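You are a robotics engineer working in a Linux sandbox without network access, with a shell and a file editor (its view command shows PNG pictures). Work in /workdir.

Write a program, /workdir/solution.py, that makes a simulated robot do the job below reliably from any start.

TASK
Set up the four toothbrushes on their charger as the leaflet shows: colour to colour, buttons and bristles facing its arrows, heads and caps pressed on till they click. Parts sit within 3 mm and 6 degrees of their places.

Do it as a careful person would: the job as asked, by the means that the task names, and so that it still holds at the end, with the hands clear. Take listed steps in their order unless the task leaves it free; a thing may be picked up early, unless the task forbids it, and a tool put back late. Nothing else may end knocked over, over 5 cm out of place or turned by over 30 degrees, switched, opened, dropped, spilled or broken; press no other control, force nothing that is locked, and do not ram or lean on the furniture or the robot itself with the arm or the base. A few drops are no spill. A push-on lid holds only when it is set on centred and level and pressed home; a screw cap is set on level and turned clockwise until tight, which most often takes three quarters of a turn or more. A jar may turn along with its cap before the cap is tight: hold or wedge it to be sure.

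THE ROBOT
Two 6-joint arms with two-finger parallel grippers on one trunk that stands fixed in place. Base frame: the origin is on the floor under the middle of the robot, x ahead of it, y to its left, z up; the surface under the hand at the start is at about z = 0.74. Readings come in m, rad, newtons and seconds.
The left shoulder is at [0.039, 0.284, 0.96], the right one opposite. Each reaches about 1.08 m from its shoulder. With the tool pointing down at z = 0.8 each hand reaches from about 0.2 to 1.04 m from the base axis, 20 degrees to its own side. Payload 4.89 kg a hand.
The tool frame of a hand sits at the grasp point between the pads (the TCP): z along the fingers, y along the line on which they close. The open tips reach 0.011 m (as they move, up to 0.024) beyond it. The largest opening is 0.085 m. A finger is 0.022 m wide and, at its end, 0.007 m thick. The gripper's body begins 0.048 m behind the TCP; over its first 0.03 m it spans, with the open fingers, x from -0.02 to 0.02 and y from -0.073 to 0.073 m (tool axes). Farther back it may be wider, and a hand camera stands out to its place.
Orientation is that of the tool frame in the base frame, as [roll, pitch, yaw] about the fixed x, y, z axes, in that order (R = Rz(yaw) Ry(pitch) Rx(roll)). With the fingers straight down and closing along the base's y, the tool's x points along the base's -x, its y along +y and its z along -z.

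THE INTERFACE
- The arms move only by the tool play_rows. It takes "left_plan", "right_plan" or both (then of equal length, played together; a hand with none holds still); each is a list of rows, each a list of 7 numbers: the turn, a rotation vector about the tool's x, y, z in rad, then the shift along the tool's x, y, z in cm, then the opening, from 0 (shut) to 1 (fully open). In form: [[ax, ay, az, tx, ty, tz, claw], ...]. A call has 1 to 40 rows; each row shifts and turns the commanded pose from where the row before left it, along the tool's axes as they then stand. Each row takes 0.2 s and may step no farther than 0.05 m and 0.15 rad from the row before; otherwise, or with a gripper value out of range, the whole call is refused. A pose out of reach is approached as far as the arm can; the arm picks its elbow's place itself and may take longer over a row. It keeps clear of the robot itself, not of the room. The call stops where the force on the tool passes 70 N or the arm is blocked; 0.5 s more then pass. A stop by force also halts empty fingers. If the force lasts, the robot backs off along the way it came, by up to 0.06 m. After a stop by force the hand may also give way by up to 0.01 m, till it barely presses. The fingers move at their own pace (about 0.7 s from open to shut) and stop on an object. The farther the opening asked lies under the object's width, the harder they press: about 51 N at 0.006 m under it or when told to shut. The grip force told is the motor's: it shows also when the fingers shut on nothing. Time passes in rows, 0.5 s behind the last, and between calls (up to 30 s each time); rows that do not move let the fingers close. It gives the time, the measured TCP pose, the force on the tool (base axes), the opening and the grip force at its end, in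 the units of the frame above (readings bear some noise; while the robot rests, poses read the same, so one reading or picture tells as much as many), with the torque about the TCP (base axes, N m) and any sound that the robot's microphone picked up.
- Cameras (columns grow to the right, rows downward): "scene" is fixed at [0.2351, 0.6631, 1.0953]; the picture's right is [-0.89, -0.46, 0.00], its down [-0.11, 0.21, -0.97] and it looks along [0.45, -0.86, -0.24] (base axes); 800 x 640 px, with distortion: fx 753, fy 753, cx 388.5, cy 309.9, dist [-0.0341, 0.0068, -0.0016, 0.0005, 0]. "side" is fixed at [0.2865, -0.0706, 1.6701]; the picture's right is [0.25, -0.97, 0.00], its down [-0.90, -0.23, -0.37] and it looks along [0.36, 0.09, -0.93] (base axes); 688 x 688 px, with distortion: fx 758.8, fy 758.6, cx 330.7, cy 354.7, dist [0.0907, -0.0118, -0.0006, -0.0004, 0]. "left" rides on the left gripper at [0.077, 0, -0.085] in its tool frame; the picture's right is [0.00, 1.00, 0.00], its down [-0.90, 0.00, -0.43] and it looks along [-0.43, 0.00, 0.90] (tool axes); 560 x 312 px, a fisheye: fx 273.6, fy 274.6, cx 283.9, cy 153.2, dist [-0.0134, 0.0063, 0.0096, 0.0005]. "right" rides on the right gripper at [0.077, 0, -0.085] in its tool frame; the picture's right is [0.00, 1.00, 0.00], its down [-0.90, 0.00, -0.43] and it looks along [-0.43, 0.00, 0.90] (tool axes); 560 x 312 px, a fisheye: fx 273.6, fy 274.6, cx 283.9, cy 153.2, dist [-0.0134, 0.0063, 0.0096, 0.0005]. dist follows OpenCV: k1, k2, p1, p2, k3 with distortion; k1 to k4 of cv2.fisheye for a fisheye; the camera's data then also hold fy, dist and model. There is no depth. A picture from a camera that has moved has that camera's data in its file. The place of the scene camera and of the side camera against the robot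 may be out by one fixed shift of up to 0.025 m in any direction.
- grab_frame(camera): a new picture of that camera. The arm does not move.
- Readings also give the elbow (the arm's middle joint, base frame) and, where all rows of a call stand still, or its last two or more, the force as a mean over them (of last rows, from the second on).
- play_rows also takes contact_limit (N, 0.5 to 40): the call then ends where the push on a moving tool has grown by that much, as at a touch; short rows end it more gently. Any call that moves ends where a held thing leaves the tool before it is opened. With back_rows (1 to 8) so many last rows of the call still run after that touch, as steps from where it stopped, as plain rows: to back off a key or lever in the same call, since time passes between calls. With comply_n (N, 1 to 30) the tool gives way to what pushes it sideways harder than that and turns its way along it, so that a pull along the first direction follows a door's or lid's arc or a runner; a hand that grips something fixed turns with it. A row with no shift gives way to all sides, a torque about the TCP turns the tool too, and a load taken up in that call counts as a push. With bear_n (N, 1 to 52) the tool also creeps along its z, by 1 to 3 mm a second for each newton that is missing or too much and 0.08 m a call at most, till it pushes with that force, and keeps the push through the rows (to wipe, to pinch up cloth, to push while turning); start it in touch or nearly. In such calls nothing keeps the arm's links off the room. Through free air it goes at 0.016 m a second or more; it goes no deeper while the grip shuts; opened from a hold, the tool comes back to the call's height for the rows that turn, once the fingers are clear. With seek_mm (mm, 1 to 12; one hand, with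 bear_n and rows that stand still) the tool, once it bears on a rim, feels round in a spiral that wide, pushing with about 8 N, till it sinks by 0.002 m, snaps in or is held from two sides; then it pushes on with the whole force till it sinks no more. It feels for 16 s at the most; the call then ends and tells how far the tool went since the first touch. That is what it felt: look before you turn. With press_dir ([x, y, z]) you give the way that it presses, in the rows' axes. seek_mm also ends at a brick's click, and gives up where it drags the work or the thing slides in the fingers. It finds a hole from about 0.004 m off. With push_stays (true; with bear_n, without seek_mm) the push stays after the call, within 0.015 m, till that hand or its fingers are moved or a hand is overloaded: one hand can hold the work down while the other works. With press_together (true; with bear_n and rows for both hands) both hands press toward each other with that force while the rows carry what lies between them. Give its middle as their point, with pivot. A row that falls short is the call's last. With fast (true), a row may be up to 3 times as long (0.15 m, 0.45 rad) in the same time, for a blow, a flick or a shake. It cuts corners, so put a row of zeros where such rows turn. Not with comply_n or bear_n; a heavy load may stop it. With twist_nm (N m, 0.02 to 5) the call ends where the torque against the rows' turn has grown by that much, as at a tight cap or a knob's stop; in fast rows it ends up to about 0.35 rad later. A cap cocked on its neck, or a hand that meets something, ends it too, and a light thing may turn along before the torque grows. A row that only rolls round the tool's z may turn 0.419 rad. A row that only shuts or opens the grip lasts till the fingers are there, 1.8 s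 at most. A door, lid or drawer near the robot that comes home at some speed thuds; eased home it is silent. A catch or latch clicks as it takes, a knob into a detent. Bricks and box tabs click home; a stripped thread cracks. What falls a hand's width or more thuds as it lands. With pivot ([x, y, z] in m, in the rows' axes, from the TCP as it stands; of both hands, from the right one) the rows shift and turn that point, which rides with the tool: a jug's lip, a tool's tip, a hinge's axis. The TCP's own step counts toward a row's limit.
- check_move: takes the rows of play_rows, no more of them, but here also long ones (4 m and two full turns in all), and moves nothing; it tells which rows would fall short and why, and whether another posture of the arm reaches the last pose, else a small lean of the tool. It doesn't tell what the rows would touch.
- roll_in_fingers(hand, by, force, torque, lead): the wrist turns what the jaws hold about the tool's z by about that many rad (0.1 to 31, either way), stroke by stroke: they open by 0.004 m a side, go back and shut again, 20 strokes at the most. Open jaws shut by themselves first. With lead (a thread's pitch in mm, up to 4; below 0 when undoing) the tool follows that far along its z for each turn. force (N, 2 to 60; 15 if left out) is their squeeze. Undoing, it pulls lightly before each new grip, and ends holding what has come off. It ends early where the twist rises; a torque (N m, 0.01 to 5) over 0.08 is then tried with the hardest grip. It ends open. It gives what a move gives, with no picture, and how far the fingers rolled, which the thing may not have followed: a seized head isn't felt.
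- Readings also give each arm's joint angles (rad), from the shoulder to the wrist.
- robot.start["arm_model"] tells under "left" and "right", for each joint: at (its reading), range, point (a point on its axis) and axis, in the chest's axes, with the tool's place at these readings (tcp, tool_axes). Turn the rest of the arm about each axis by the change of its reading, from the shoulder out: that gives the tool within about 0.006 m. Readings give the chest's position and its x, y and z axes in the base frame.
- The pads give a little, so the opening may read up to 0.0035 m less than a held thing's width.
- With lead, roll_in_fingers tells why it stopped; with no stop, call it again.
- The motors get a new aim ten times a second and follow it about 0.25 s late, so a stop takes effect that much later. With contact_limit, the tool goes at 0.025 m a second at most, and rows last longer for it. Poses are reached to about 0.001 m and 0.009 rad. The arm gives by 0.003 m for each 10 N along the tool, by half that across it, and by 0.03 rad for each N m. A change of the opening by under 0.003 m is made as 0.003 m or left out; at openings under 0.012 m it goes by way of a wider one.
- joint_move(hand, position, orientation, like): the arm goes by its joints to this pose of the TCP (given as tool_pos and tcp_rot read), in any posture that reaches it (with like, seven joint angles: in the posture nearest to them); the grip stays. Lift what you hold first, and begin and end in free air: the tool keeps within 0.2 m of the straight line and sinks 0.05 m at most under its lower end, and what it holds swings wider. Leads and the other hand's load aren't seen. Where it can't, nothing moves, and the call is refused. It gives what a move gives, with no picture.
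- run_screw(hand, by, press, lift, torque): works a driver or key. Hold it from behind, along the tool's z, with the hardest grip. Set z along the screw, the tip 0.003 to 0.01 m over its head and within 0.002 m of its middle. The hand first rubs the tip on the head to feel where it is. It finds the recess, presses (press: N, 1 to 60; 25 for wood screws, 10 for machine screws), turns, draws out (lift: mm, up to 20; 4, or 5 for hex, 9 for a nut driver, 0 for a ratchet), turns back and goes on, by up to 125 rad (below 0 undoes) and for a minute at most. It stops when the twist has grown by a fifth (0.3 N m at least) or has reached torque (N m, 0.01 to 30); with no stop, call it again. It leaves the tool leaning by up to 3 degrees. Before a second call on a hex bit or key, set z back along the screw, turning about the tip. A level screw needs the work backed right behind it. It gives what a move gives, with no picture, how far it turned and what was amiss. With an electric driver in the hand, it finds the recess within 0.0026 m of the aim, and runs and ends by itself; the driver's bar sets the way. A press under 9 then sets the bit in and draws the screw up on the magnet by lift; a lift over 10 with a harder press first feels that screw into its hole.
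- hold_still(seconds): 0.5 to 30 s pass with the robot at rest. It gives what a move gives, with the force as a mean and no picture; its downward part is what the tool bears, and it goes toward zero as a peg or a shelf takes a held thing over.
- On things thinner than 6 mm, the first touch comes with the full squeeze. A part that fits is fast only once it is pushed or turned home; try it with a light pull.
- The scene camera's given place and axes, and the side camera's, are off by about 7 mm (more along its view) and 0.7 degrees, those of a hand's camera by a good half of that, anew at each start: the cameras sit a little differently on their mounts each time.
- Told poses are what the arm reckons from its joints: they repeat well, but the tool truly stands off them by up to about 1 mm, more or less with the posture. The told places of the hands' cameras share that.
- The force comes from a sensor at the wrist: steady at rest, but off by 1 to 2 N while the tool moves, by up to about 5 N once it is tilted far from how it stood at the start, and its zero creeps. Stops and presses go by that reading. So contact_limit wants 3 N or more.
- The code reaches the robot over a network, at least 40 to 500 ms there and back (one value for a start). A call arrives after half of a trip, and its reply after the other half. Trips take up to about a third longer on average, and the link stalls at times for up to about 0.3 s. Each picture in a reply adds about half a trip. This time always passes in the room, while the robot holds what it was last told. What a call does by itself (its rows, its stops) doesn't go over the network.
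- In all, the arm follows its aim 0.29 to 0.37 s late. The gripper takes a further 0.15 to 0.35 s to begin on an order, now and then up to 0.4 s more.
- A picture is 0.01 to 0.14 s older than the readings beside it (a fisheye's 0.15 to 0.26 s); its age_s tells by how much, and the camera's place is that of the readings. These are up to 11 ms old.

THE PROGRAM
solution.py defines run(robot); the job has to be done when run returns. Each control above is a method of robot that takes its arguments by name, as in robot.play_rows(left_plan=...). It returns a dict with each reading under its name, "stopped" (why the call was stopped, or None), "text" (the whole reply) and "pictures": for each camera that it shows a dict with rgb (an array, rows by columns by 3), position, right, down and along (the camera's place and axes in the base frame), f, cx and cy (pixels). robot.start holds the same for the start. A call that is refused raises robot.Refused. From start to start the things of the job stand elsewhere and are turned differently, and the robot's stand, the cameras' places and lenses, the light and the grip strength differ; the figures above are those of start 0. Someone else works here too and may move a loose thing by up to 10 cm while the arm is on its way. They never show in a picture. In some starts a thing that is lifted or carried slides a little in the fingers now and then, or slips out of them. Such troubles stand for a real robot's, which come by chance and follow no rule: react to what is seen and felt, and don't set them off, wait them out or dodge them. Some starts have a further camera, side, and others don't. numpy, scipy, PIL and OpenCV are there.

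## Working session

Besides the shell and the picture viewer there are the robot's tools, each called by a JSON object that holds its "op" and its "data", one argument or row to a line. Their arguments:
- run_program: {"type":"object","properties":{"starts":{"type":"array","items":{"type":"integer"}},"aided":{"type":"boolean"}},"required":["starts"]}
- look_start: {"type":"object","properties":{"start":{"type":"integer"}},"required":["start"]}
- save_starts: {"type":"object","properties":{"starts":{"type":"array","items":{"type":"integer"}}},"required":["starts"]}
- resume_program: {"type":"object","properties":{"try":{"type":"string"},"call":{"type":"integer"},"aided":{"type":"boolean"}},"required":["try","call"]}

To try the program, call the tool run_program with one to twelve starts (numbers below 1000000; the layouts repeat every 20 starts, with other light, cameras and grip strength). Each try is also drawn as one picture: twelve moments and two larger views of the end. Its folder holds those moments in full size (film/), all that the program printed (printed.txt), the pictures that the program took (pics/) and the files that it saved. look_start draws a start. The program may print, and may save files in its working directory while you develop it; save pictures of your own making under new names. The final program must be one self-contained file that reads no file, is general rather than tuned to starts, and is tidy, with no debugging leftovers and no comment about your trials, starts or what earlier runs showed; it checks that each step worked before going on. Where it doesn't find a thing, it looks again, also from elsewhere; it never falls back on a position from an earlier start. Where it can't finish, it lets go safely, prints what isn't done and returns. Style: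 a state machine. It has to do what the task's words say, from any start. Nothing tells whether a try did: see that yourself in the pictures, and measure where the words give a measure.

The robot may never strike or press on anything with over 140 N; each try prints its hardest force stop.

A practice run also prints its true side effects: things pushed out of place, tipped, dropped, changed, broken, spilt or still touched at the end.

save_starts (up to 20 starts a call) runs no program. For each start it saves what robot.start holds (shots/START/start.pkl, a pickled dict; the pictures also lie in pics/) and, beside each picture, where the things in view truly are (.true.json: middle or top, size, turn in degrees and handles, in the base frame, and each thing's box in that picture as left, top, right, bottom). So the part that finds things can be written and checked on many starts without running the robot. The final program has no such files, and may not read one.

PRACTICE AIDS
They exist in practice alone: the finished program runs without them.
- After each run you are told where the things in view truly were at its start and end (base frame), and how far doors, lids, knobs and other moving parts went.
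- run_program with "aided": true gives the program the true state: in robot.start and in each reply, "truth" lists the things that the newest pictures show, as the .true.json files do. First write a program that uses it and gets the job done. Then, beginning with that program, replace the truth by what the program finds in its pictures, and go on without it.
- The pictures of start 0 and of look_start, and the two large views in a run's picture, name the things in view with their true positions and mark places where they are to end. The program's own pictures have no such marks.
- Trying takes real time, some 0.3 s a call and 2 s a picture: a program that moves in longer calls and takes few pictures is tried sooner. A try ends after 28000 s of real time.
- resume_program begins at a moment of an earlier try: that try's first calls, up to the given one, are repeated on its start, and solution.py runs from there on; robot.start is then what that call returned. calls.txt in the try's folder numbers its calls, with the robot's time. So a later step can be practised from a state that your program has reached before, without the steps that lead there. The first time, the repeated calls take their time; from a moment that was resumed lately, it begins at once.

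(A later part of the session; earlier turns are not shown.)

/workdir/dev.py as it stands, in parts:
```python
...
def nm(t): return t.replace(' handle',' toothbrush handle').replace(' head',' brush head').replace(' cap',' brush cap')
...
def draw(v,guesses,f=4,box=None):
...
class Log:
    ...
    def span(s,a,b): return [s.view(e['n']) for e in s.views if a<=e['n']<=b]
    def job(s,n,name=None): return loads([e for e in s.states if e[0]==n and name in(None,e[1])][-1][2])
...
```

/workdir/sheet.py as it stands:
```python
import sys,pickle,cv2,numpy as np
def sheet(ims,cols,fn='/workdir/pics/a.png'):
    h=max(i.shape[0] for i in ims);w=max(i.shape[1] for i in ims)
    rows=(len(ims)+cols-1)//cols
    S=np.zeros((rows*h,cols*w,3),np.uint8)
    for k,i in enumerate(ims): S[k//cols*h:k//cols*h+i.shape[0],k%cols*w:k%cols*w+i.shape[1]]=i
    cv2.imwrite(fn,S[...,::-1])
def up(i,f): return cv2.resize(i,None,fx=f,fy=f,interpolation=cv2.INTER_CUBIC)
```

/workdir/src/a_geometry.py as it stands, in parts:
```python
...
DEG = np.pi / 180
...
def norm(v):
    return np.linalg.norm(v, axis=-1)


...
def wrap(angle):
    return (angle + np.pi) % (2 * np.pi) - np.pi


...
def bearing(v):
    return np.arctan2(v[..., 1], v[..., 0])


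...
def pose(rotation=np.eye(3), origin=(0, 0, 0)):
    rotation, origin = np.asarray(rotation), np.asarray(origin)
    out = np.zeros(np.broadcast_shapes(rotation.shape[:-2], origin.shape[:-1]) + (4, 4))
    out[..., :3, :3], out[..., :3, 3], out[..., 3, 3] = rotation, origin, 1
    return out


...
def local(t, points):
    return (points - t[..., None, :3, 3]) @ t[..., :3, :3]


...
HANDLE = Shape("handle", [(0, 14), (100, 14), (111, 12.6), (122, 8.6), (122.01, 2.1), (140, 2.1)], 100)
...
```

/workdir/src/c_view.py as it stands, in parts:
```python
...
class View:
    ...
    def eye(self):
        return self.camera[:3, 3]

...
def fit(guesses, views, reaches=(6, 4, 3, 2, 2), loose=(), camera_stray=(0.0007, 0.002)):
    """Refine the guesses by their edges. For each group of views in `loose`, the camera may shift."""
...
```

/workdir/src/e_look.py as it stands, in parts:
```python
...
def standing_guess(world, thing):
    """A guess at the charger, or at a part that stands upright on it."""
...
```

```bash
cd /workdir && cat src/f_plan.py hook.py; cat summ.py seg ed.py dev.py show.py
```

```text
# ----------------------------------------------------------- planning grasps

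PAD_HALF = 0.011
SPARE = 0.014
STANDOFF = 0.05
LIFT = 0.052
# Heights at which a part may be gripped, with its width there; the first is the grip for seating it.
GRIPS = {HANDLE: np.array([(98, 28), (62, 28), (30, 28)]) * MM,
         HEAD: np.array([(51.5, 10), (17.5, 15), (39, 7.2), (9, 15)]) * MM,
         CAP: np.array([(18, 24), (12, 24)]) * MM}

Goals = namedtuple("Goals", "poses cost")
Move = namedtuple("Move", "arm grasp goal cost")


class Grasp:
    """A tool pose in a thing's frame, with the openings on the thing and on the way to it."""

    def __init__(self, tool, width, cost=0.0, seats=False, spare=SPARE):
        self.tool, self.width, self.cost, self.seats = tool, width, cost, seats
        self.wide = width + spare


def pinch(point, closing, onto, tilt, shallow, width):
    """The tool pose that takes this point at its fingertips, `shallow` short of their middle."""
    fingers = rot(tilt * closing) @ onto
    return frame(fingers, np.cross(closing, fingers), point - shallow * onto - (fingertip(width) - PAD_HALF) * fingers)


def grasps_for(part):
    """The ways to grip the part as it rests, with the fingers pointing somewhat down."""
    shape, down = part.shape, -part.pose[2, :3]
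    standing = abs(down[2]) > 0.9
    sides = (np.arange(-180, 180, 15) if standing else bearing(down) / DEG + np.array([0, -20, 20])) * DEG
    shallows = [0] if standing else [0, 0.003, 0.006, 0.008, 0.0105, 0.012]
    grasps = []
    for side, rise, shallow, flip in lattice(sides, np.arange(-90, 91, 10) * DEG, shallows, [1, -1]):
        onto, closing = heading(side), heading(side + np.pi / 2)
        if (np.cos(rise) * onto - np.sin(rise) * Z) @ down < 0.3:
            continue
        for rank, (height, width) in enumerate(GRIPS[shape]):
            by_brush = shape is HEAD and rank == 0
            if by_brush and not (standing and abs(np.sin(side)) < 0.01):
                continue
            tool = pinch(height * Z, flip * closing, onto, flip * rise, shallow, width)
            cost = 40 * shallow + 0.2 * rank + (0.2 if shape is CAP else 0.8) * (np.pi / 2 - rise)
            cost += 0.25 * (shape is HANDLE) * abs(bearing(tool[:3, 0]))
            seats = rank == 0 and (shape is CAP or upright(part) and rise > 45 * DEG)
            grasps.append(Grasp(tool, width, cost, seats))
    if shape is CAP and not standing:
        grasps += [Grasp(pinch(CAP.length / 2 * Z, flip * Z, heading(bearing(down)), tilt, shallow, CAP.length),
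                         CAP.length, 40 * shallow)
                   for tilt, shallow, flip in lattice(np.arange(-50, 51, 10) * DEG, shallows[:3], [1, -1])]
    return grasps


def charger_grasps():
    """The fingers dip into the two middle cups and close on the walls between them."""
    tools = frame(-Z, np.array([X, -X]), (RIM + 0.005) * Z)
    return [Grasp(tool, 0.039, spare=0.01) for tool in tools]


def backed(tools, distance):
    return tools @ shift(-distance * Z)


def access_cost(world, arm, thing, tools, grasp):
    """What it costs to close or open the hand at each tool pose; infinite where there is no room."""
    q, able = arm.linkage.angles(tools)
    cost = np.where(able, 0.4 * (1 + tools[:, 2, 2]) + 0.3 * abs(q[:, 4]) + ramp(abs(q[:, 5]), 2.2, 3.2)
                    + ramp(q[:, 2], 0.6, 0.2) - 0.8 * arm.side * tools[:, 1, 3], np.inf)
    for poses, width in ((tools, grasp.width), (tools, grasp.wide), (shift(LIFT * Z) @ tools, grasp.width),
                         *((backed(tools, share * STANDOFF), grasp.wide) for share in (0.3, 0.6, 1))):
        alive = np.isfinite(cost)
        room = world.room_at(arm, poses[alive], width, ignore=[thing])
        cost[alive] += np.where(room > 0.0012, 0.0015 / np.maximum(room, 0.0012), np.inf)
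    return cost


def cheapest_goal(world, arm, thing, grasp, goals):
    cost = goals.cost + access_cost(world, arm, thing, goals.poses @ grasp.tool, grasp)
    return (cost.min(), goals.poses[np.argmin(cost)]) if len(cost) else (np.inf, None)


def plan_move(world, thing, grasps, goals_for):
    """The best arm, grasp and goal for moving the thing, or None."""
    picks = []
    for arm, width in itertools.product(world.arms, sorted({grasp.width for grasp in grasps})):
        alike = [grasp for grasp in grasps if grasp.width == width]
        tools = np.array([grasp.tool for grasp in alike])
        costs = access_cost(world, arm, thing, thing.pose @ tools, alike[0])
        low, high, _ = hand_boxes(alike[0].wide)
        for cost, grasp in zip(costs, alike):
            if np.isfinite(cost) and (thing is world.charger or 0.002 < np.min(
                    box_distance(local(grasp.tool, thing.balls[:, :3])[:, None], low, high) - thing.balls[:, 3:])):
                picks.append((cost + grasp.cost, arm, grasp))
    least, best = np.inf, None
    for rank, (cost, arm, grasp) in enumerate(sorted(picks, key=lambda pick: pick[0])[:120]):
        if best and rank >= 40:
            break
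        more, goal = cheapest_goal(world, arm, thing, grasp, goals_for(grasp))
        if cost + more < least:
            least, best = cost + more, Move(arm, grasp, goal, cost + more)
    return best


def free_spots(world, thing, radius):
    """Places where a thing of this radius rests flat, and a cost that is low where there is room all round."""
    spots = lattice(np.arange(0.36, 0.85, 0.02), np.arange(-0.36, 0.37, 0.02), [world.table])
    off_board = world.off_board(spots)
    spots[:, 2] += BOARD[1, 2] * (off_board < 0)
    others = world.obstacles([thing])
    room = np.min(norm(spots[:, None, :2] - others[:, :2]) - others[:, 3] - 0.3 * (others[:, 2] - world.table),
                  axis=1, initial=1)
    room = np.minimum(room, -local(world.leaflet, spots)[:, 0] - 0.05)
    inland = on_map(world.inland, spots)
    flat = (abs(off_board) > radius + 0.01) & (inland > radius + 0.03) & (room > radius)
    return spots[flat], (3 * ramp(room - radius, 0.12, 0) + 3 * ramp(inland, 0.2, 0))[flat]


def resting_goals(world, part, standing):
    """A function that lists, for a grasp, where the part could be stood up or laid down in the open."""
    spots, cost = free_spots(world, part, 0.03 if standing else max(part.shape.length / 2, 0.05))
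    cost = cost + norm(spots[:, :2] - [0.58, 0])
    chosen = []
    for i in np.argsort(cost):
        if len(chosen) < 3 and all(norm(spots[i] - spots[chosen]) > 0.1):
            chosen.append(i)

    def goals_for(grasp):
        if standing:
            poses = spin(np.arange(0, 360, 30) * DEG)
        else:
            overhead = np.cross(grasp.tool[:3, 1], Z)
            behind = along(grasp.tool, -0.05)
            overhead = overhead * np.sign(overhead @ behind) if norm(overhead) > 0.5 else behind
            poses = (frame(heading(np.arange(120, 241, 30) * DEG), Z, part.shape.radius * Z)
                     @ spin(-bearing(overhead)) @ shift(-part.shape.length / 2 * Z))
        return Goals((shift(spots[chosen])[:, None] @ poses).reshape(-1, 4, 4), np.repeat(cost[chosen], len(poses)))

    return goals_for


def seat_goals(world, part):
    """A cap is round and may go on turned any way."""
    turns = np.arange(0, 360, 15 if part.shape is CAP else 360) * DEG
    return Goals(world.seat(part) @ spin(turns), np.zeros(len(turns)))


def charger_goals(world):
    """Flat places between the arms, with the arrows toward the robot."""
    spots, cost = free_spots(world, world.charger, PLATE[1, 0])
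    poses = shift(spots) @ spin(np.pi)
    cost = cost + 5 * abs(spots[:, 1]) + 2 * abs(spots[:, 0] - 0.52)
    off_board = world.off_board(carry(poses, lattice(*PLATE.T[:2], [0])))
    others = world.obstacles([world.charger])
    room = np.min(box_distance(local(poses, others[:, :3])[..., :2], *PLATE[:, :2]) - others[:, 3], 1, initial=1)
    fits = np.flatnonzero((np.all(off_board > 0.012, 1) | np.all(off_board < -0.005, 1)) & (room > 0.03))
    cost += 3 * ramp(room, 0.13, 0)
    best = fits[np.argsort(cost[fits])[:8]]
    return Goals(poses[best], cost[best])


# ---- development hook
import builtins, pickle, time, sys, traceback, base64, zlib
np.set_printoptions(suppress=True, linewidth=200, legacy='1.25')
RESUME = None
class Spy:
    def __init__(s, robot):
        s.r, s.start, s.Refused, s.n, s.t, s.truth = robot, robot.start, robot.Refused, 0, 0, {}
        s.f = open('trace.txt', 'w'); s.views = []; s.states = []
    def log(s, *a): builtins.print('[%d %.0fs]' % (s.n, s.t), *a, file=s.f, flush=True)
    def after(s, r):
        s.n += 1; s.t = r.get('time_s', s.t)
        for t in r.get('truth') or []: s.truth[t['name']] = t
        return r
    def play_rows(s, **k):
        r = s.after(s.r.play_rows(**k)); h = 'left' if 'left_plan' in k else 'right'
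        odd = [x for x in r if ' ' in x and 'joint' not in x and 'chest' not in x and 'mean' not in x and 'stopped' not in x]
        if r['stopped'] or r.get('heard') or odd or s.state in ('press', 'push', 'slide_on') or np.abs(r[h + '_ft_force']).max() > 10:
            s.log('     ', h, 'z', r[h + '_tool_pos'][2], 'F', np.round(r[h + '_ft_force'], 0), 'w', r[h + '_gripper_width'], (r['stopped'] or '')[:40], r.get('heard') or '', odd or '')
        return r
    def grab_frame(s, **k): return s.after(s.r.grab_frame(**k))
    def __getstate__(s): return {}
def tname(n): return 'family charger' if n == 'charger' else n.replace(' handle', ' toothbrush handle').replace(' head', ' brush head').replace(' cap', ' brush cap')
def describe(spy, th):
    if th is None or th.pose is None: return th and th.name + ' None'
    c = carry(th.pose, np.array([[.006, 0, .019]]))[0] if th.name == 'charger' else along(th.pose, th.shape.length / 2)
    out = '%s %s tilt %.1f yaw %.1f' % (th.name, c.round(4), angle_between(th.pose[:3, 2], Z) / DEG, wrap(bearing(th.pose[:3, 0]) + np.pi / 2) / DEG)
    t = spy.truth.get(tname(th.name))
    return out + (' | err %s T %s %s' % (((c - t['centre']) * 1e3).round(1), t['tilt'], t['yaw']) if t else '')
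View.__getstate__ = lambda v: dict(v.__dict__, layers={})
def run(robot):
    global look, fit, print, MOST_SETBACKS
    MOST_SETBACKS = 6
    spy = Spy(robot); job = Job(spy); first = 'survey'; spy.state = ''
    print = lambda *a: spy.log('   NOTE', *a)
    if RESUME:
        first, blob = pickle.loads(zlib.decompress(base64.b64decode(RESUME))); job = loads(blob)
        for a in job.world.arms: a.robot = spy
    look0, fit0 = look, fit
    def look(world, arm):
        v = look0(world, arm)
        spy.views.append(dict(n=spy.n, state=spy.state, thing=job.thing and job.thing.name, blob=dumps((v, world), True), truth=dict(spy.truth)))
        return v
    def fit(guesses, views, *a, **k):
        fit0(guesses, views, *a, **k); who = sys._getframe(1).f_code.co_name
        if who not in ('settle', 'agreement', 'check_neighbours', 'find_front') and not (who == 'measure_held' and len(guesses) == 1 and spy.state != 'set_down'):
            for g in guesses:
                keep = g.thing.pose; g.thing.pose = g.pose; d = gap(g.pose, g.start)
                spy.log('   fit', who, g.matches.round(2) if len(views) < 6 else round(g.match, 2), 'moved %.1f %.1f' % (d[0] * 1e3, d[1] / DEG), describe(spy, g.thing)); g.thing.pose = keep
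    def wrapped(name):
        f = getattr(Job, name)
        def g(self):
            spy.state = name; spy.states.append((spy.n, name, dumps(self)))
            spy.log(name, 'cpu %.0f' % time.process_time(), describe(spy, self.thing) if name in ('pick', 'plan_part', 'choose') else '')
            if name == 'pick':
                m = self.move; t = self.thing.pose @ m.grasp.tool; u = m.goal @ m.grasp.tool
                spy.log('   plan', m.arm.name, 'seat' if self.to_seat else 'stage', 'cost %.2f' % m.cost, 'w', m.grasp.width, 'at', (m.grasp.tool[:3, 3] * 1e3).round(0), 'pick z', t[:3, 2].round(2), 'x', t[:3, 0].round(2), 'place z', u[:3, 2].round(2), 'x', u[:3, 0].round(2), u[:3, 3].round(3))
            try: return f(self)
            except Setback as e: spy.log('SETBACK', e); raise
            finally:
                if name == 'identify':
                    for p in self.world.parts.values():
                        t = spy.truth.get(tname(p.name))
                        if p.pose is None or (t and norm(along(p.pose, p.shape.length / 2) - t['centre']) > .003): spy.log('      MISFOUND', describe(spy, p))
        g.__name__ = name; setattr(Job, name, g)
    for name, f in list(vars(Job).items()):
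        if callable(f) and f.__code__.co_argcount == 1 and name not in ('run', 'park', 'follow_charger'): wrapped(name)
    if RESUME:
        def once():
            del job.survey; return getattr(job, first)
        job.survey = once
    try: job.run()
    except Exception: spy.log(traceback.format_exc()); raise
    finally:
        spy.log('END setbacks', job.setbacks); builtins.print('setbacks', job.setbacks, 'open', [p.name for p in job.world.parts.values() if not p.seated]); pickle.dump((spy.views, spy.states, job.world.inland), open('log.pkl', 'wb'))
def dumps(o, view=False):
    import io
    class P(pickle.Pickler):
        def persistent_id(s, x):
            if isinstance(x, Shape): return x.name.upper()
            if isinstance(x, type) and globals().get(x.__name__) is x and x is not Rotation: return x.__name__
            if isinstance(x, Spy) or (isinstance(x, View) and not view): return 'None'
            if isinstance(x, np.ndarray) and x.shape == (len(MAP_X), len(MAP_Y)): return 'None' if view else zlib.compress((x > 0).tobytes())
    b = io.BytesIO(); P(b).dump(o); return b.getvalue()
def loads(b):
    import io
    class U(pickle.Unpickler):
        def persistent_load(s, i):
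            if isinstance(i, bytes): return ndimage.distance_transform_edt(np.frombuffer(zlib.decompress(i), bool).reshape(len(MAP_X), -1)) * CELL
            return globals().get(i)
    return U(io.BytesIO(b)).load()
import sys,re,glob
for d in sorted(sum((glob.glob(f'/workdir/runs/{a}' if 'start' in a else f'/workdir/runs/{a}_*') for a in sys.argv[1:] if a[0]!='-'),[])):
    T=open(d+'/trace.txt').read().splitlines();print('==',d.split('/')[-1],T[-1][:60]);row=[];st='';pk=''
    for l in T:
        b=l.split('] ',1)[-1];n=l[1:].split(' ')[0]
        m=re.match(r'(\w+) cpu \d+ ?(\w+ \w+)?',b)
        if m:
            if st=='press': row.append('%s h%s F%d%s'%(pk,h,F,'' if snap or 'ha' in pk else ' NOSNAP@'+n))
            st=m[1]
            if st=='pick': pk=''.join(x[:k] for x,k in zip((m[2] or 'c h').split(),(1,2)))
            if st=='slide_on': F=0;snap=False;h='?'
        m=re.search(r'F \[(.*?)\]',b)
        if m and st in('slide_on','press'): F=max(F,abs(float(m[1].split()[2])));snap|='snap' in b
        elif m and (max(abs(float(x)) for x in m[1].split())>16 or 'thud' in b): print('   ',st,l[:130])
        if 'HEIGHT' in b: h='%.0f'%float(b.split()[-1])
        elif 'OFF' in b: pass
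        elif 'NOTE' in b and 'All four' not in b or 'MISF' in b or 'Error' in b: print('   ',re.sub(r' +',' ',l)[:150])
    if '-p' in sys.argv: print('   ',' | '.join(row))
    else:
        for r in row:
            if 'NOSNAP' in r: print('   ',r)
#!/bin/sh
awk -v a=$2 -v b=$3 '{n=substr($1,2)+0} n>=a && n<=b' /workdir/runs/$1/trace.txt | cut -c1-${4:-190}
def sub(f,a,b,n=1):
    f='/workdir/'+(f if f.endswith('.py') else __import__('glob').glob('src/'+f+'_*.py',root_dir='/workdir')[0]);s=open(f).read()
    assert s.count(a)>=1 and (n==0 or s.count(a)==n),(f,s.count(a),a)
    open(f,'w').write(s.replace(a,b))
def span(f,a,b,new):
    f='/workdir/'+(f if f.endswith('.py') else __import__('glob').glob('src/'+f+'_*.py',root_dir='/workdir')[0]);s=open(f).read()
    assert s.count(a)==1,(f,s.count(a),a)
    i=s.index(a);j=s.index(b,i+1) if b else len(s)
    open(f,'w').write(s[:i]+new+s[j:])
import glob,pickle,time,sys
for f in sorted(glob.glob('/workdir/src/[a-z]_*.py'))+['/workdir/hook.py']: exec(compile(open(f).read(),f,'exec'))
from sheet import sheet,up
np.set_printoptions(suppress=True,linewidth=200)
S12=[0,1,2,4,6,8,12,13,14,15,16,18]
class FA:
    def __init__(s,n): s.name=n;s.mount_error=np.eye(4)
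def nm(t): return t.replace(' handle',' toothbrush handle').replace(' head',' brush head').replace(' cap',' brush cap')
def data(s,cal=True):
    L=pickle.load(open(f'/workdir/runs/006_start{s}/log.pkl','rb'));A={n:FA(n) for n in('left','right')};V=[]
    for l in L:
        v=View(l['pic'],A[l['arm']],[(l['tool'],l['width'])]);v.tag=l['tag'];v.truth=l['truth'];V.append(v)
    for a in A.values(): a.palette=Palette([v for v in V if v.arm is a and v.tag=='survey'])
    if cal:
        M=pickle.load(open('/workdir/cal.pkl','rb'))
        for n,a in A.items(): a.mount_error=M[s,n][0];a.chg=M[s,n][1]
    return A,V
def draw(v,guesses,f=4,box=None):
    im=up(v.raw,f);P=[]
    for g in guesses:
        pts,miss,_=g.edge_errors(v,2)
        for p,m in zip(v.project(pts),miss):
            cv2.circle(im,tuple(((p+.5)*f-.5).round().astype(int).tolist()),1,(0,255,255) if abs(m)<1.2 else (255,0,0),-1);P.append(p)
    if box:
        P=P or [v.centre]
        c=(np.min(P,0)+np.max(P,0))/2*f;im=cv2.getRectSubPix(im,box,tuple(map(float,c)))
    return im
np.set_printoptions(legacy='1.25')
def world_of(s):
    A,V=data(s);w=World([]);w.charger.pose=A['left'].chg
    find_furniture(w,[v for v in V if v.tag=='survey']);return w,A,V

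class Log:
    def __init__(s,name):
        s.views,s.states,s.inland=pickle.load(open(glob.glob(f'/workdir/runs/*{name}/log.pkl')[-1],'rb'))
    def view(s,n):
        e=[e for e in s.views if e['n']==n][0];v,w=loads(e['blob']);w.inland=s.inland;v.truth=e['truth'];v.world=w;v.n=n;v.state=e['state'];v.tag=e['thing'];return v
    def span(s,a,b): return [s.view(e['n']) for e in s.views if a<=e['n']<=b]
    def job(s,n,name=None): return loads([e for e in s.states if e[0]==n and name in(None,e[1])][-1][2])
def part_of(w,name): return w.charger if name=='charger' else [p for p in w.parts.values() if p.name==name][0]
def overlay(v,f=2,box=None,only=None):
    w=v.world;im=draw(v,[Guess(w,p,p.pose) for p in [w.charger,*w.parts.values()] if p.pose is not None and (only is None or p.name in only)],f,box)
    cv2.putText(im,'%d %s %s'%(v.n,v.state,v.arm.name),(5,20),0,.7,(255,255,0),2);return im
from dev import *
ims=[];f=1.3
for a in sys.argv[1:]:
    if a.startswith('f='): f=float(a[2:])
    elif 'start' in a: L=Log(a)
    elif '-' in a: ims+=[overlay(v,f) for v in L.span(*map(int,a.split('-')))]
    else: ims.append(overlay(L.view(int(a)),f))
sheet(ims,min(len(ims),3 if f<1.5 else 2 if f<2.5 else 1))
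```

View /workdir/start0/pics/000_side.png

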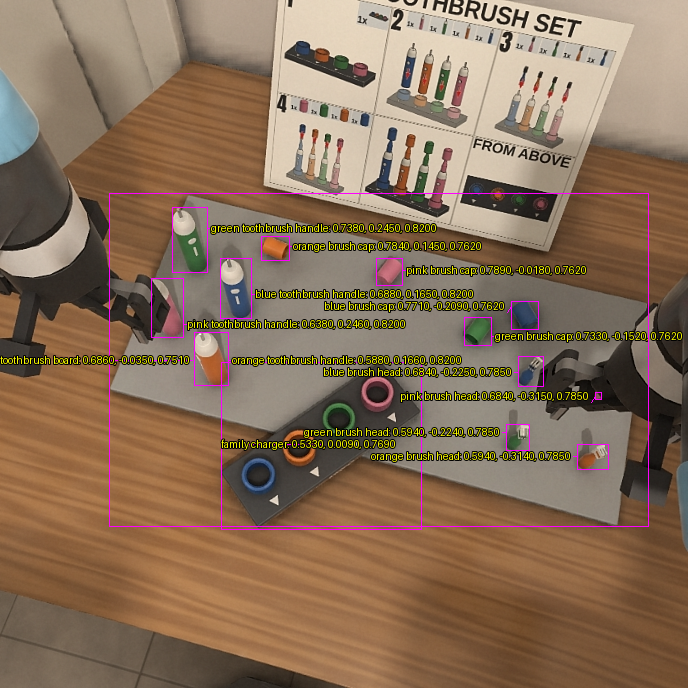

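```bash
cd /workdir && ls runs | tail -20; ls runs/009_start1; python summ.py 009 -p; ./seg 009_start1 235 275 220
```

```text
006_start12
006_start13
006_start14
006_start15
006_start16
006_start18
006_start2
006_start4
006_start6
006_start8
007_start0
007_start1
008_start0
008_start1
008_start2
008_start3
009_start0
009_start1
009_start3
009_start5
calls.txt
film
film.png
log.pkl
pics
printed.txt
solution.py
trace.txt
== 009_start0 [533 1247s] END setbacks 2
    [127 309s] NOTE pick: the left arm stopped on its way: stopped in row 6 (left hand): the held thing left the tool; the commanded pose is now the measu
    [151 368s] NOTE pick: the left arm stopped on its way: stopped in row 8 (left hand): the held thing left the tool; the commanded pose is now the measu
    oha h-0 F1 | bha h1 F1 | gha h0 F1 | pha h0 F1 | ohe h4 F16 | ghe h5 F20 | phe h5 F30 | bhe h5 F32 | gca h1 F1 | bca h3 F30 | oca h-0 F2 | pca h0 F1
== 009_start1 [718 1626s] END setbacks 3
    [300 691s] NOTE line_up: the left arm stopped on its way: stopped in row 6 (left hand): the held thing left the tool; the commanded pose is now the me
    [340 774s] NOTE pick: the left arm stopped on its way: stopped in row 7 (left hand): the held thing left the tool; the commanded pose is now the measu
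    [413 947s] NOTE pick: the left arm stopped on its way: stopped in row 6 (left hand): the held thing left the tool; the commanded pose is now the measu
    oha h0 F1 | pha h0 F1 | bha h1 F1 | gha h1 F1 | ohe h4 F18 | ghe h5 F18 | phe h5 F32 | bhe h3 F15 | gca h1 F2 | oca h1 F1 | bca h1 F2 | pca h1 F30
== 009_start3 [456 995s] END setbacks 0
    oha h0 F1 | pha h-1 F2 | bha h1 F1 | gha h0 F1 | ohe h3 F16 | ghe h6 F31 | phe h3 F16 | bhe h5 F24 | gca h2 F24 | pca h-1 F2 | oca h1 F20 | bca h3 F26
== 009_start5 [491 1099s] END setbacks 0
    [124 294s] NOTE pick: the pink handle does not show where it was
    oha h0 F2 | pha h-0 F2 | bha h1 F2 | gha h-0 F2 | ohe h4 F18 | ghe h5 F20 | phe h5 F27 | bhe h5 F30 | pca h0 F30 | bca h2 F3 | oca h1 F4 | gca h2 F1
[235 534s]    fit sits_right [0.9 1. ] moved 0.5 0.2 orange handle [ 0.4807 -0.1305  0.8264] tilt 0.2 yaw -91.7 | err [-0.3 -0.5  0.4] T 0 -90.0
[235 534s]    fit sits_right [0.99 0.94] moved 0.6 0.2 charger [ 0.4744 -0.1602  0.7592] tilt 0.0 yaw -90.0 | err [-0.6 -0.2  0.2] T 0 -90.0
[235 534s] choose cpu 125 orange handle [ 0.4807 -0.1305  0.8264] tilt 0.2 yaw -91.7 | err [-0.3 -0.5  0.4] T 0 -90.0
[235 534s] plan_part cpu 125 pink handle [0.6884 0.1198 0.8201] tilt 0.1 yaw 90.2 | err [-0.6 -0.2  0.1] T 0 -106.0
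[239 545s] pick cpu 127 pink handle [0.6887 0.1196 0.8204] tilt 0.1 yaw -106.2 | err [-0.3 -0.4  0.4] T 0 -106.0
[239 545s]    plan left seat cost 0.78 w 0.028 at [ -2.  -0. 111.] pick z [-0.17  0.05 -0.98] x [-0.95  0.27  0.17] place z [-0.17 -0.   -0.98] x [-0.98 -0.    0.17] [ 0.483 -0.25   0.867]
[241 551s]    fit pick [0.79] moved 0.1 0.0 pink handle [0.6887 0.1196 0.8204] tilt 0.1 yaw -106.2 | err [-0.3 -0.4  0.4] T 0 -106.0
[245 559s] line_up cpu 127 
[251 577s]    fit measure_held [1.   0.86 0.89] moved 0.5 0.1 pink handle [ 0.4805 -0.2496  0.8786] tilt 0.1 yaw -90.0 | err [-0.5 -0.6  0.6] T 0 -85.0
[251 577s]    fit measure_held [0.86 0.95 0.99] moved 0.3 0.2 charger [ 0.4746 -0.1604  0.7592] tilt 0.0 yaw -89.8 | err [-0.4 -0.4  0.2] T 0 -90.0
[251 577s] slide_on cpu 128 
[252 579s]       left z 0.8944 F [ 0.  0. -1.] w 0.0281   
[253 583s]       left z 0.8665 F [0. 0. 1.] w 0.0281 stopped in row 15 (left hand): the force  
[253 583s]    NOTE HEIGHT 0.05242471371410896
[253 583s] press cpu 128 
[254 585s]       left z 0.8665 F [-0.  0.  1.] w 0.0281   
[255 586s]       left z 0.8666 F [0. 0. 1.] w 0.0417   
[256 588s]       left z 0.9159 F [-0.  0. -0.] w 0.0417   
[256 588s] verify cpu 128 
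[263 606s]    fit sits_right [0.69 0.94 0.97] moved 0.2 0.1 pink handle [ 0.4811 -0.2506  0.8263] tilt 0.1 yaw -87.0 | err [ 0.1 -0.6  0.3] T 0 -85.0
[263 606s]    fit sits_right [0.98 0.93 0.99] moved 0.3 0.1 charger [ 0.4747 -0.1606  0.759 ] tilt 0.0 yaw -89.7 | err [-0.3 -0.6 -0. ] T 0 -90.0
[263 606s] choose cpu 129 pink handle [ 0.4811 -0.2506  0.8263] tilt 0.1 yaw -87.0 | err [ 0.1 -0.6  0.3] T 0 -85.0
[263 606s] plan_part cpu 129 blue handle [0.7372 0.0383 0.8202] tilt 0.0 yaw 90.0 | err [ 0.2 -0.7  0.2] T 0 -66.0
[267 616s] pick cpu 130 blue handle [0.7369 0.0386 0.8203] tilt 0.0 yaw -65.1 | err [-0.1 -0.4  0.3] T 0 -66.0
[267 616s]    plan left seat cost 0.87 w 0.028 at [  0.  -0. 111.] pick z [ 0.  0. -1.] x [-0.09 -1.   -0.  ] place z [-0.  0. -1.] x [-0.5  -0.87  0.  ] [ 0.48  -0.071  0.867]
[269 620s]    fit pick [0.69] moved 0.0 0.0 blue handle [0.7369 0.0386 0.8203] tilt 0.0 yaw -65.1 | err [-0.1 -0.4  0.3] T 0 -66.0
[273 628s] line_up cpu 130 
```

```bash
cd /workdir && ./seg 009_start1 0 232 170 | grep -E "choose|plan |NOTE|SETB" | head -30; grep -ho "w 0\.[0-9]* .*" runs/009*/trace.txt | sed 's/w 0\.[0-9]* //; s/stopped in row [0-9]* ([a-z]* hand): the[a-z ]*//' | sort | uniq -c | sort -rn | head; cat runs/009_start1/printed.txt | head -50; cat yaws.py
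```

```text
[51 101s] choose cpu 28 None
[51 101s]    plan right stage cost 1.87 w 0.039 at [ 0.  0. 43.] pick z [ 0. -0. -1.] x [ 0.83 -0.55  0.  ] place z [ 0.  0. -1.] x [-1.  0.  0.] [ 0.48  -0.16   0.783]
[91 193s] choose cpu 55 charger [ 0.4741 -0.1604  0.7594] tilt 0.0 yaw -90.2 | err [-0.9 -0.4  0.4] T 0 -90.0
[91 193s]    plan right stage cost 1.75 w 0.039 at [ 0.  0. 43.] pick z [ 0.  0. -1.] x [-1.  0. -0.] place z [ 0.  0. -1.] x [-1.  0.  0.] [ 0.48  -0.16   0.783]
[130 283s] choose cpu 79 charger [ 0.4739 -0.1597  0.7593] tilt 0.0 yaw -90.1 | err [-0.1  0.3  0.3] T 0 -90.0
[130 283s]    plan right stage cost 1.70 w 0.039 at [ 0.  0. 43.] pick z [-0.  0. -1.] x [-1.  0.  0.] place z [ 0.  0. -1.] x [-1.  0.  0.] [ 0.48  -0.16   0.783]
[169 370s] choose cpu 99 charger [ 0.4738 -0.1601  0.7595] tilt 0.0 yaw -90.1 | err [-0.2 -0.1  0.5] T 0 -90.0
[169 370s]    plan right stage cost 1.74 w 0.039 at [ 0.  0. 43.] pick z [ 0.  0. -1.] x [-1.  0. -0.] place z [ 0.  0. -1.] x [-1.  0.  0.] [ 0.48  -0.16   0.783]
[208 452s] choose cpu 122 charger [ 0.4748 -0.1601  0.7594] tilt 0.0 yaw -90.0 | err [-0.2 -0.1  0.4] T 0 -90.0
[212 481s]    plan left seat cost 0.59 w 0.028 at [  0.   0. 111.] pick z [-0.  0. -1.] x [-0.76  0.65  0.  ] place z [ 0.  0. -1.] x [-1. -0. -0.] [ 0.481 -0.13   0.867]
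[227 518s]    NOTE HEIGHT 0.055443014222586254
    282   
     64 
     22  snap 
      2 at [ 0.  0. 43.] pick z [ 0.  0. -1.] x [-1.  0. -0.] place z [ 0.  0. -1.] x [-1.  0.  0.] [ 0.48  -0.16   0.783]
      2 at [ -4.   1. 110.] pick z [-0.29  0.18 -0.94] x [-0.8   0.5   0.34] place z [-0.33  0.09 -0.94] x [-0.91  0.24  0.34] [ 0.385 -0.211  0.866]
      1 at [23. -0. 25.] pick z [ 0.24 -0.44 -0.87] x [-0.42  0.76 -0.5 ] place z [-0.86  0.01 -0.51] x [-0.51  0.    0.86] [ 0.403 -0.15   0.945]
      1 at [23. -0. 20.] pick z [-0.01 -0.17 -0.98] x [ 0.04  0.98 -0.17] place z [-0.98  0.01 -0.17] x [-0.17 -0.    0.98] [ 0.464 -0.01   0.941]
      1 at [23.  0. 25.] pick z [ 0.4  -0.3  -0.87] x [-0.69  0.52 -0.5 ] place z [-0.75 -0.43 -0.5 ] x [-0.43 -0.25  0.86] [0.4   0.062 0.944]
      1 at [22. -0. 26.] pick z [ 0.51  0.39 -0.77] x [-0.61 -0.46 -0.64] place z [-0.67 -0.37 -0.65] x [-0.56 -0.33  0.76] [0.46  0.061 0.946]
      1 at [22. -0. 26.] pick z [ 0.45 -0.46 -0.77] x [-0.53  0.55 -0.64] place z [-0.76  0.   -0.65] x [-0.65  0.    0.76] [ 0.503 -0.07   0.946]
setbacks 3 open []
import re,glob,sys,numpy as np
from collections import defaultdict
R=defaultdict(list)
for f in sum((glob.glob(f'runs/{a}*/trace.txt') for a in sys.argv[1:]),[]):
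    st=None
    for l in open(f):
        m=re.search(r'(pick cpu|fit sits_right|fit measure_held).* (\w+) (handle|head) \[.*yaw (\S+) \| err .* T (\d+) (\S+)',l)
        if 'pick cpu' in l: cur=l.split()[5:7]
        if m and int(m[5])<10 and [m[2],m[3]]==cur: R[m[1],m[3]].append((round((float(m[4])-float(m[6])+180)%360-180,1),f.split('/')[1]+'@'+l[1:].split()[0]))
for k,r in R.items():
    e=np.array([x[0] for x in r]);print(k,len(e),'mean %.1f sd %.1f'%(e.mean(),e.std()),sorted(r,key=lambda x:-abs(x[0]))[:5])
```

```bash
cd /workdir && python yaws.py 008 009; grep -h "sits_right.*handle" runs/009*/trace.txt | grep -v "T 0 -90.0XX" | cut -c1-150 | head -40; cat runs/009_start1/calls.txt | tail -5; ls runs/009_start1/film
```

```text
('pick cpu', 'handle') 53 mean 0.3 sd 0.8 [(3.3, '008_start1@324'), (2.3, '008_start3@448'), (1.6, '008_start2@145'), (1.5, '008_start3@390'), (1.4, '008_start3@261')]
('fit measure_held', 'handle') 159 mean -5.5 sd 30.6 [(-173.9, '009_start1@386'), (-173.9, '009_start1@386'), (-173.9, '009_start1@386'), (-144.3, '008_start2@367'), (-144.3, '008_start2@367')]
('fit sits_right', 'handle') 28 mean -0.5 sd 1.2 [(2.3, '009_start3@169'), (-2.3, '009_start0@207'), (-2.1, '009_start0@117'), (-2.0, '009_start1@263'), (-1.9, '008_start1@237')]
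('pick cpu', 'head') 21 mean -1.7 sd 4.4 [(-11.0, '009_start3@300'), (-10.1, '009_start5@315'), (-8.9, '009_start0@369'), (-8.0, '009_start1@561'), (6.0, '008_start1@485')]
('fit measure_held', 'head') 45 mean 0.0 sd 0.2 [(0.6, '009_start0@381'), (0.6, '009_start5@327'), (-0.4, '008_start2@447'), (0.4, '009_start1@536'), (0.4, '009_start0@342')]
('fit sits_right', 'head') 16 mean -0.1 sd 0.1 [(-0.2, '009_start0@293'), (-0.2, '009_start0@326'), (-0.2, '009_start0@361'), (-0.2, '009_start0@401'), (0.1, '009_start1@487')]
[117 285s]    fit sits_right [0.88 0.92] moved 0.8 0.5 orange handle [ 0.4393 -0.0103  0.8264] tilt 0.1 yaw -93.1 | err [-0.7 -0.3  0.4] T 0 -91.0
[207 496s]    fit sits_right [0.81 0.69] moved 1.1 0.6 blue handle [0.4398 0.0493 0.8262] tilt 0.1 yaw -93.3 | err [-0.2 -0.7  0.2] T 0 -91.0
[233 562s]    fit sits_right [0.86 0.86] moved 0.9 0.2 green handle [ 0.4395 -0.0707  0.8262] tilt 0.1 yaw -90.4 | err [-0.5 -0.7  0.2] T 0 -90.0
[259 630s]    fit sits_right [0.87 0.97] moved 0.6 0.3 pink handle [ 0.4389 -0.1299  0.8261] tilt 0.1 yaw -91.1 | err [-0.1  0.1  0.1] T 0 -91.0
[293 706s]    fit sits_right [0.89 0.91] moved 1.4 0.1 orange handle [ 0.4401 -0.0098  0.8267] tilt 0.1 yaw -93.0 | err [0.1 0.2 0.7] T 0 -91.0
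[326 774s]    fit sits_right [0.88 0.88] moved 0.6 0.2 green handle [ 0.4399 -0.0704  0.8265] tilt 0.2 yaw -90.4 | err [-0.1 -0.4  0.5] T 0 -90.0
[361 843s]    fit sits_right [0.85 0.88] moved 0.8 0.1 pink handle [ 0.4397 -0.1297  0.8266] tilt 0.1 yaw -91.1 | err [-0.3 -0.7  0.6] T 0 -90.0
[401 929s]    fit sits_right [0.7  0.69] moved 1.5 0.1 blue handle [0.4404 0.0504 0.8259] tilt 0.1 yaw -93.3 | err [ 0.4  0.4 -0.1] T 0 -91.0
[235 534s]    fit sits_right [0.9 1. ] moved 0.5 0.2 orange handle [ 0.4807 -0.1305  0.8264] tilt 0.2 yaw -91.7 | err [-0.3 -0.5  0.4] T 0 -90.0
[263 606s]    fit sits_right [0.69 0.94 0.97] moved 0.2 0.1 pink handle [ 0.4811 -0.2506  0.8263] tilt 0.1 yaw -87.0 | err [ 0.1 -0.6  0.3] T 0 -85.0
[289 666s]    fit sits_right [0.7  0.79] moved 1.1 0.5 blue handle [ 0.4808 -0.0704  0.8266] tilt 0.2 yaw -88.8 | err [-0.2  0.6  0.6] T 0 -90.0
[452 1048s]    fit sits_right [0.84 0.83] moved 1.3 0.3 green handle [ 0.4817 -0.1907  0.8263] tilt 0.2 yaw -91.6 | err [-0.3 -0.7  0.3] T 0 -90.0
[487 1123s]    fit sits_right [0.92 0.91] moved 1.1 0.1 orange handle [ 0.4813 -0.1299  0.8264] tilt 0.1 yaw -91.7 | err [-0.7  0.1  0.4] T 0 -90.0
[520 1188s]    fit sits_right [0.89 0.91] moved 1.2 0.1 green handle [ 0.481  -0.1903  0.8265] tilt 0.2 yaw -91.6 | err [-1.   0.7  0.5] T 0 -90.0
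[555 1255s]    fit sits_right [0.84 0.93] moved 0.3 0.0 pink handle [ 0.4812 -0.2502  0.8266] tilt 0.1 yaw -87.0 | err [0.2 0.8 0.6] T 0 -85.0
[589 1327s]    fit sits_right [0.8  0.76] moved 1.5 0.1 blue handle [ 0.4809 -0.0695  0.8265] tilt 0.1 yaw -88.8 | err [-0.1  0.5  0.5] T 0 -91.0
[117 277s]    fit sits_right [0.9  0.86] moved 1.2 0.4 orange handle [ 0.3802 -0.0109  0.8262] tilt 0.2 yaw -88.5 | err [-0.8  0.1  0.2] T 0 -90.0
[143 335s]    fit sits_right [0.84 0.97] moved 0.4 0.1 pink handle [ 0.3798 -0.1306  0.8263] tilt 0.1 yaw -90.4 | err [-0.2  0.4  0.3] T 0 -90.0
[169 393s]    fit sits_right [0.69 0.74] moved 1.2 0.5 blue handle [0.3797 0.05   0.8256] tilt 0.1 yaw -87.7 | err [-0.3  0.  -0.4] T 0 -90.0
[195 457s]    fit sits_right [0.84 0.73] moved 1.5 0.3 green handle [ 0.3797 -0.0705  0.8262] tilt 0.2 yaw -91.0 | err [-0.3 -0.5  0.2] T 0 -90.0
[229 526s]    fit sits_right [0.91 0.94] moved 1.2 0.1 orange handle [ 0.3796 -0.0106  0.8268] tilt 0.1 yaw -88.4 | err [-0.4  0.4  0.8] T 0 -90.0
[264 592s]    fit sits_right [0.89 0.88] moved 1.6 0.1 green handle [ 0.3801 -0.07    0.8265] tilt 0.1 yaw -91.0 | err [ 0.1 -0.   0.5] T 0 -90.0
[296 655s]    fit sits_right [0.89 0.84] moved 0.4 0.0 pink handle [ 0.3805 -0.1308  0.8266] tilt 0.0 yaw -90.4 | err [0.5 0.2 0.6] T 0 -90.0
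[330 717s]    fit sits_right [0.82 0.7 ] moved 1.3 0.1 blue handle [0.3799 0.0504 0.8263] tilt 0.1 yaw -87.7 | err [-0.1  0.4  0.3] T 0 -91.0
[118 278s]    fit sits_right [0.9  0.98] moved 0.2 0.2 orange handle [ 0.3805 -0.0899  0.8265] tilt 0.1 yaw -92.4 | err [0.5 0.1 0.5] T 0 -91.0
[150 362s]    fit sits_right [0.74 0.97] moved 2.1 0.1 pink handle [ 0.3804 -0.2094  0.8266] tilt 0.1 yaw -90.1 | err [0.4 0.6 0.6] T 0 -90.0
[177 421s]    fit sits_right [0.83 0.68] moved 0.5 0.2 blue handle [ 0.3813 -0.0303  0.8264] tilt 0.1 yaw -91.7 | err [ 0.3 -0.3  0.4] T 0 -90.0
[203 486s]    fit sits_right [0.86 0.95] moved 3.7 1.5 green handle [ 0.3817 -0.1509  0.8263] tilt 0.4 yaw -90.0 | err [0.7 0.1 0.3] T 0 -90.0
[238 560s]    fit sits_right [0.86 0.82] moved 0.4 0.2 orange handle [ 0.3797 -0.0898  0.8265] tilt 0.2 yaw -92.4 | err [-0.3  0.2  0.5] T 0 -90.0
[271 625s]    fit sits_right [0.83 0.73] moved 0.9 0.2 green handle [ 0.3807 -0.1506  0.8261] tilt 0.2 yaw -90.0 | err [-0.3  0.4  0.1] T 0 -89.0
[305 690s]    fit sits_right [0.86 0.82] moved 0.6 0.1 pink handle [ 0.3805 -0.2095  0.8262] tilt 0.1 yaw -90.1 | err [-0.5  0.5  0.2] T 0 -91.0
[346 773s]    fit sits_right [0.74 0.69] moved 1.3 0.1 blue handle [ 0.3806 -0.03    0.8262] tilt 0.1 yaw -91.7 | err [-0.4 -0.   0.2] T 0 -90.0
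714 1619.3 s play_rows
715 1619.5 s grab_frame
716 1621.8 s play_rows
717 1624.6 s play_rows
718 1626.4 s play_rows
00_0s.png
01_35s.png
02_76s.png
03_156s.png
04_248s.png
05_364s.png
06_534s.png
07_753s.png
08_987s.png
09_1223s.png
10_1435s.png
11_1626s.png
```

```bash
cd /workdir && cat > t17.py <<'E'
from dev import *
ims=[];R=[]
for run in ('009_start0','009_start1','009_start3','009_start5','008_start0','008_start2'):
    L=Log(run)
    ns=[(e[0],L.states[i+1][0]) for i,e in enumerate(L.states[:-1]) if e[1]=='verify']
    for a,b in ns:
        j=L.job(b)
        if j.thing.shape is not HANDLE: continue
        V=L.span(a,b);w=j.world;p=j.thing;T=V[-1].truth[nm(p.name)]['yaw'];out=[]
        def err(g): return round(wrap(bearing(g.pose[:3,0])+np.pi/2-T*DEG)/DEG,1)
        for loose in ((),[[v] for v in V]):
            g=standing_guess(w,p);g.marks=True;c=standing_guess(w,w.charger)
            fit([g,c],V,loose=loose);out.append(err(g))
            for v in V: v.offset=np.eye(4)
        g=standing_guess(w,p);g.marks=True;fit([g],V,loose=[[v] for v in V]);out.append(err(g))
        for v in V: v.offset=np.eye(4)
        R.append(out)
        per=[]
        for v in V:
            g=standing_guess(w,p);g.marks=True;fit([g],[v]);e=local(p.pose,v.eye[None])[0]
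            per.append((int(bearing(e)/DEG),int(norm(e[:2])*1e3),int(e[2]*1e3),err(g)))
            if abs(out[0])>1.8 and len(ims)<12: ims.append(draw(v,[g],4,(300,560)))
        print(run,b,p.name,out,per)
print(np.std(R,0));sheet(ims,6)
E
./py t17.py
```

```text
009_start0 117 pink handle [-165.1, -165.1, -165.1] [(-153, 364, 251, -165.1), (-128, 461, 228, -165.1)]
009_start0 207 green handle [130.3, 130.3, 130.3] [(-164, 424, 229, 130.3), (-142, 508, 251, 130.3)]
009_start0 233 pink handle [153.0, 153.0, 153.0] [(-128, 391, 238, 153.0), (-117, 526, 237, 153.0)]
009_start1 235 pink handle [-163.8, -163.8, -163.8] [(-155, 370, 250, -163.8), (-117, 437, 229, -163.8)]
009_start1 263 blue handle [156.0, 156.0, 156.0] [(-152, 388, 227, 156.0), (-110, 337, 227, 156.0), (-138, 234, 168, 156.0)]
009_start1 289 green handle [131.1, 131.1, 131.1] [(-168, 402, 227, 131.1), (-148, 499, 228, 131.1)]
009_start3 117 pink handle [-164.0, -164.0, -164.0] [(-155, 329, 224, -164.0), (-135, 478, 248, -164.0)]
009_start3 143 blue handle [156.0, 156.0, 156.0] [(-151, 425, 224, 156.0), (-121, 474, 202, 156.0)]
009_start3 169 green handle [130.9, 130.9, 130.9] [(-169, 406, 226, 130.9), (-148, 500, 227, 130.9)]
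009_start5 118 pink handle [-163.0, -163.0, -163.0] [(-152, 360, 221, -163.0), (-118, 411, 199, -163.0)]
009_start5 150 blue handle [157.0, 157.0, 157.0] [(-152, 386, 221, 157.0), (-114, 394, 199, 157.0)]
009_start5 177 green handle [131.9, 131.9, 131.9] [(-166, 431, 223, 131.9), (-143, 508, 246, 131.9)]
008_start0 155 pink handle [-165.0, -165.0, -165.0] [(-150, 358, 226, -165.0), (-124, 461, 227, -165.0)]
008_start0 183 blue handle [155.0, 155.0, 155.0] [(-149, 419, 228, 155.0), (-115, 472, 229, 155.0)]
008_start2 219 pink handle [-163.9, -163.9, -163.9] [(-148, 407, 247, -163.9), (-126, 520, 225, -163.9)]
008_start2 288 green handle [130.8, 130.8, 130.8] [(-159, 459, 224, 130.8), (-143, 582, 181, 130.8)]
008_start2 401 green handle [141.0, 141.0, 141.0] [(-119, 324, 235, 141.0), (-110, 476, 235, 141.0)]
[147.07587078 147.07587078 147.07587078]
```

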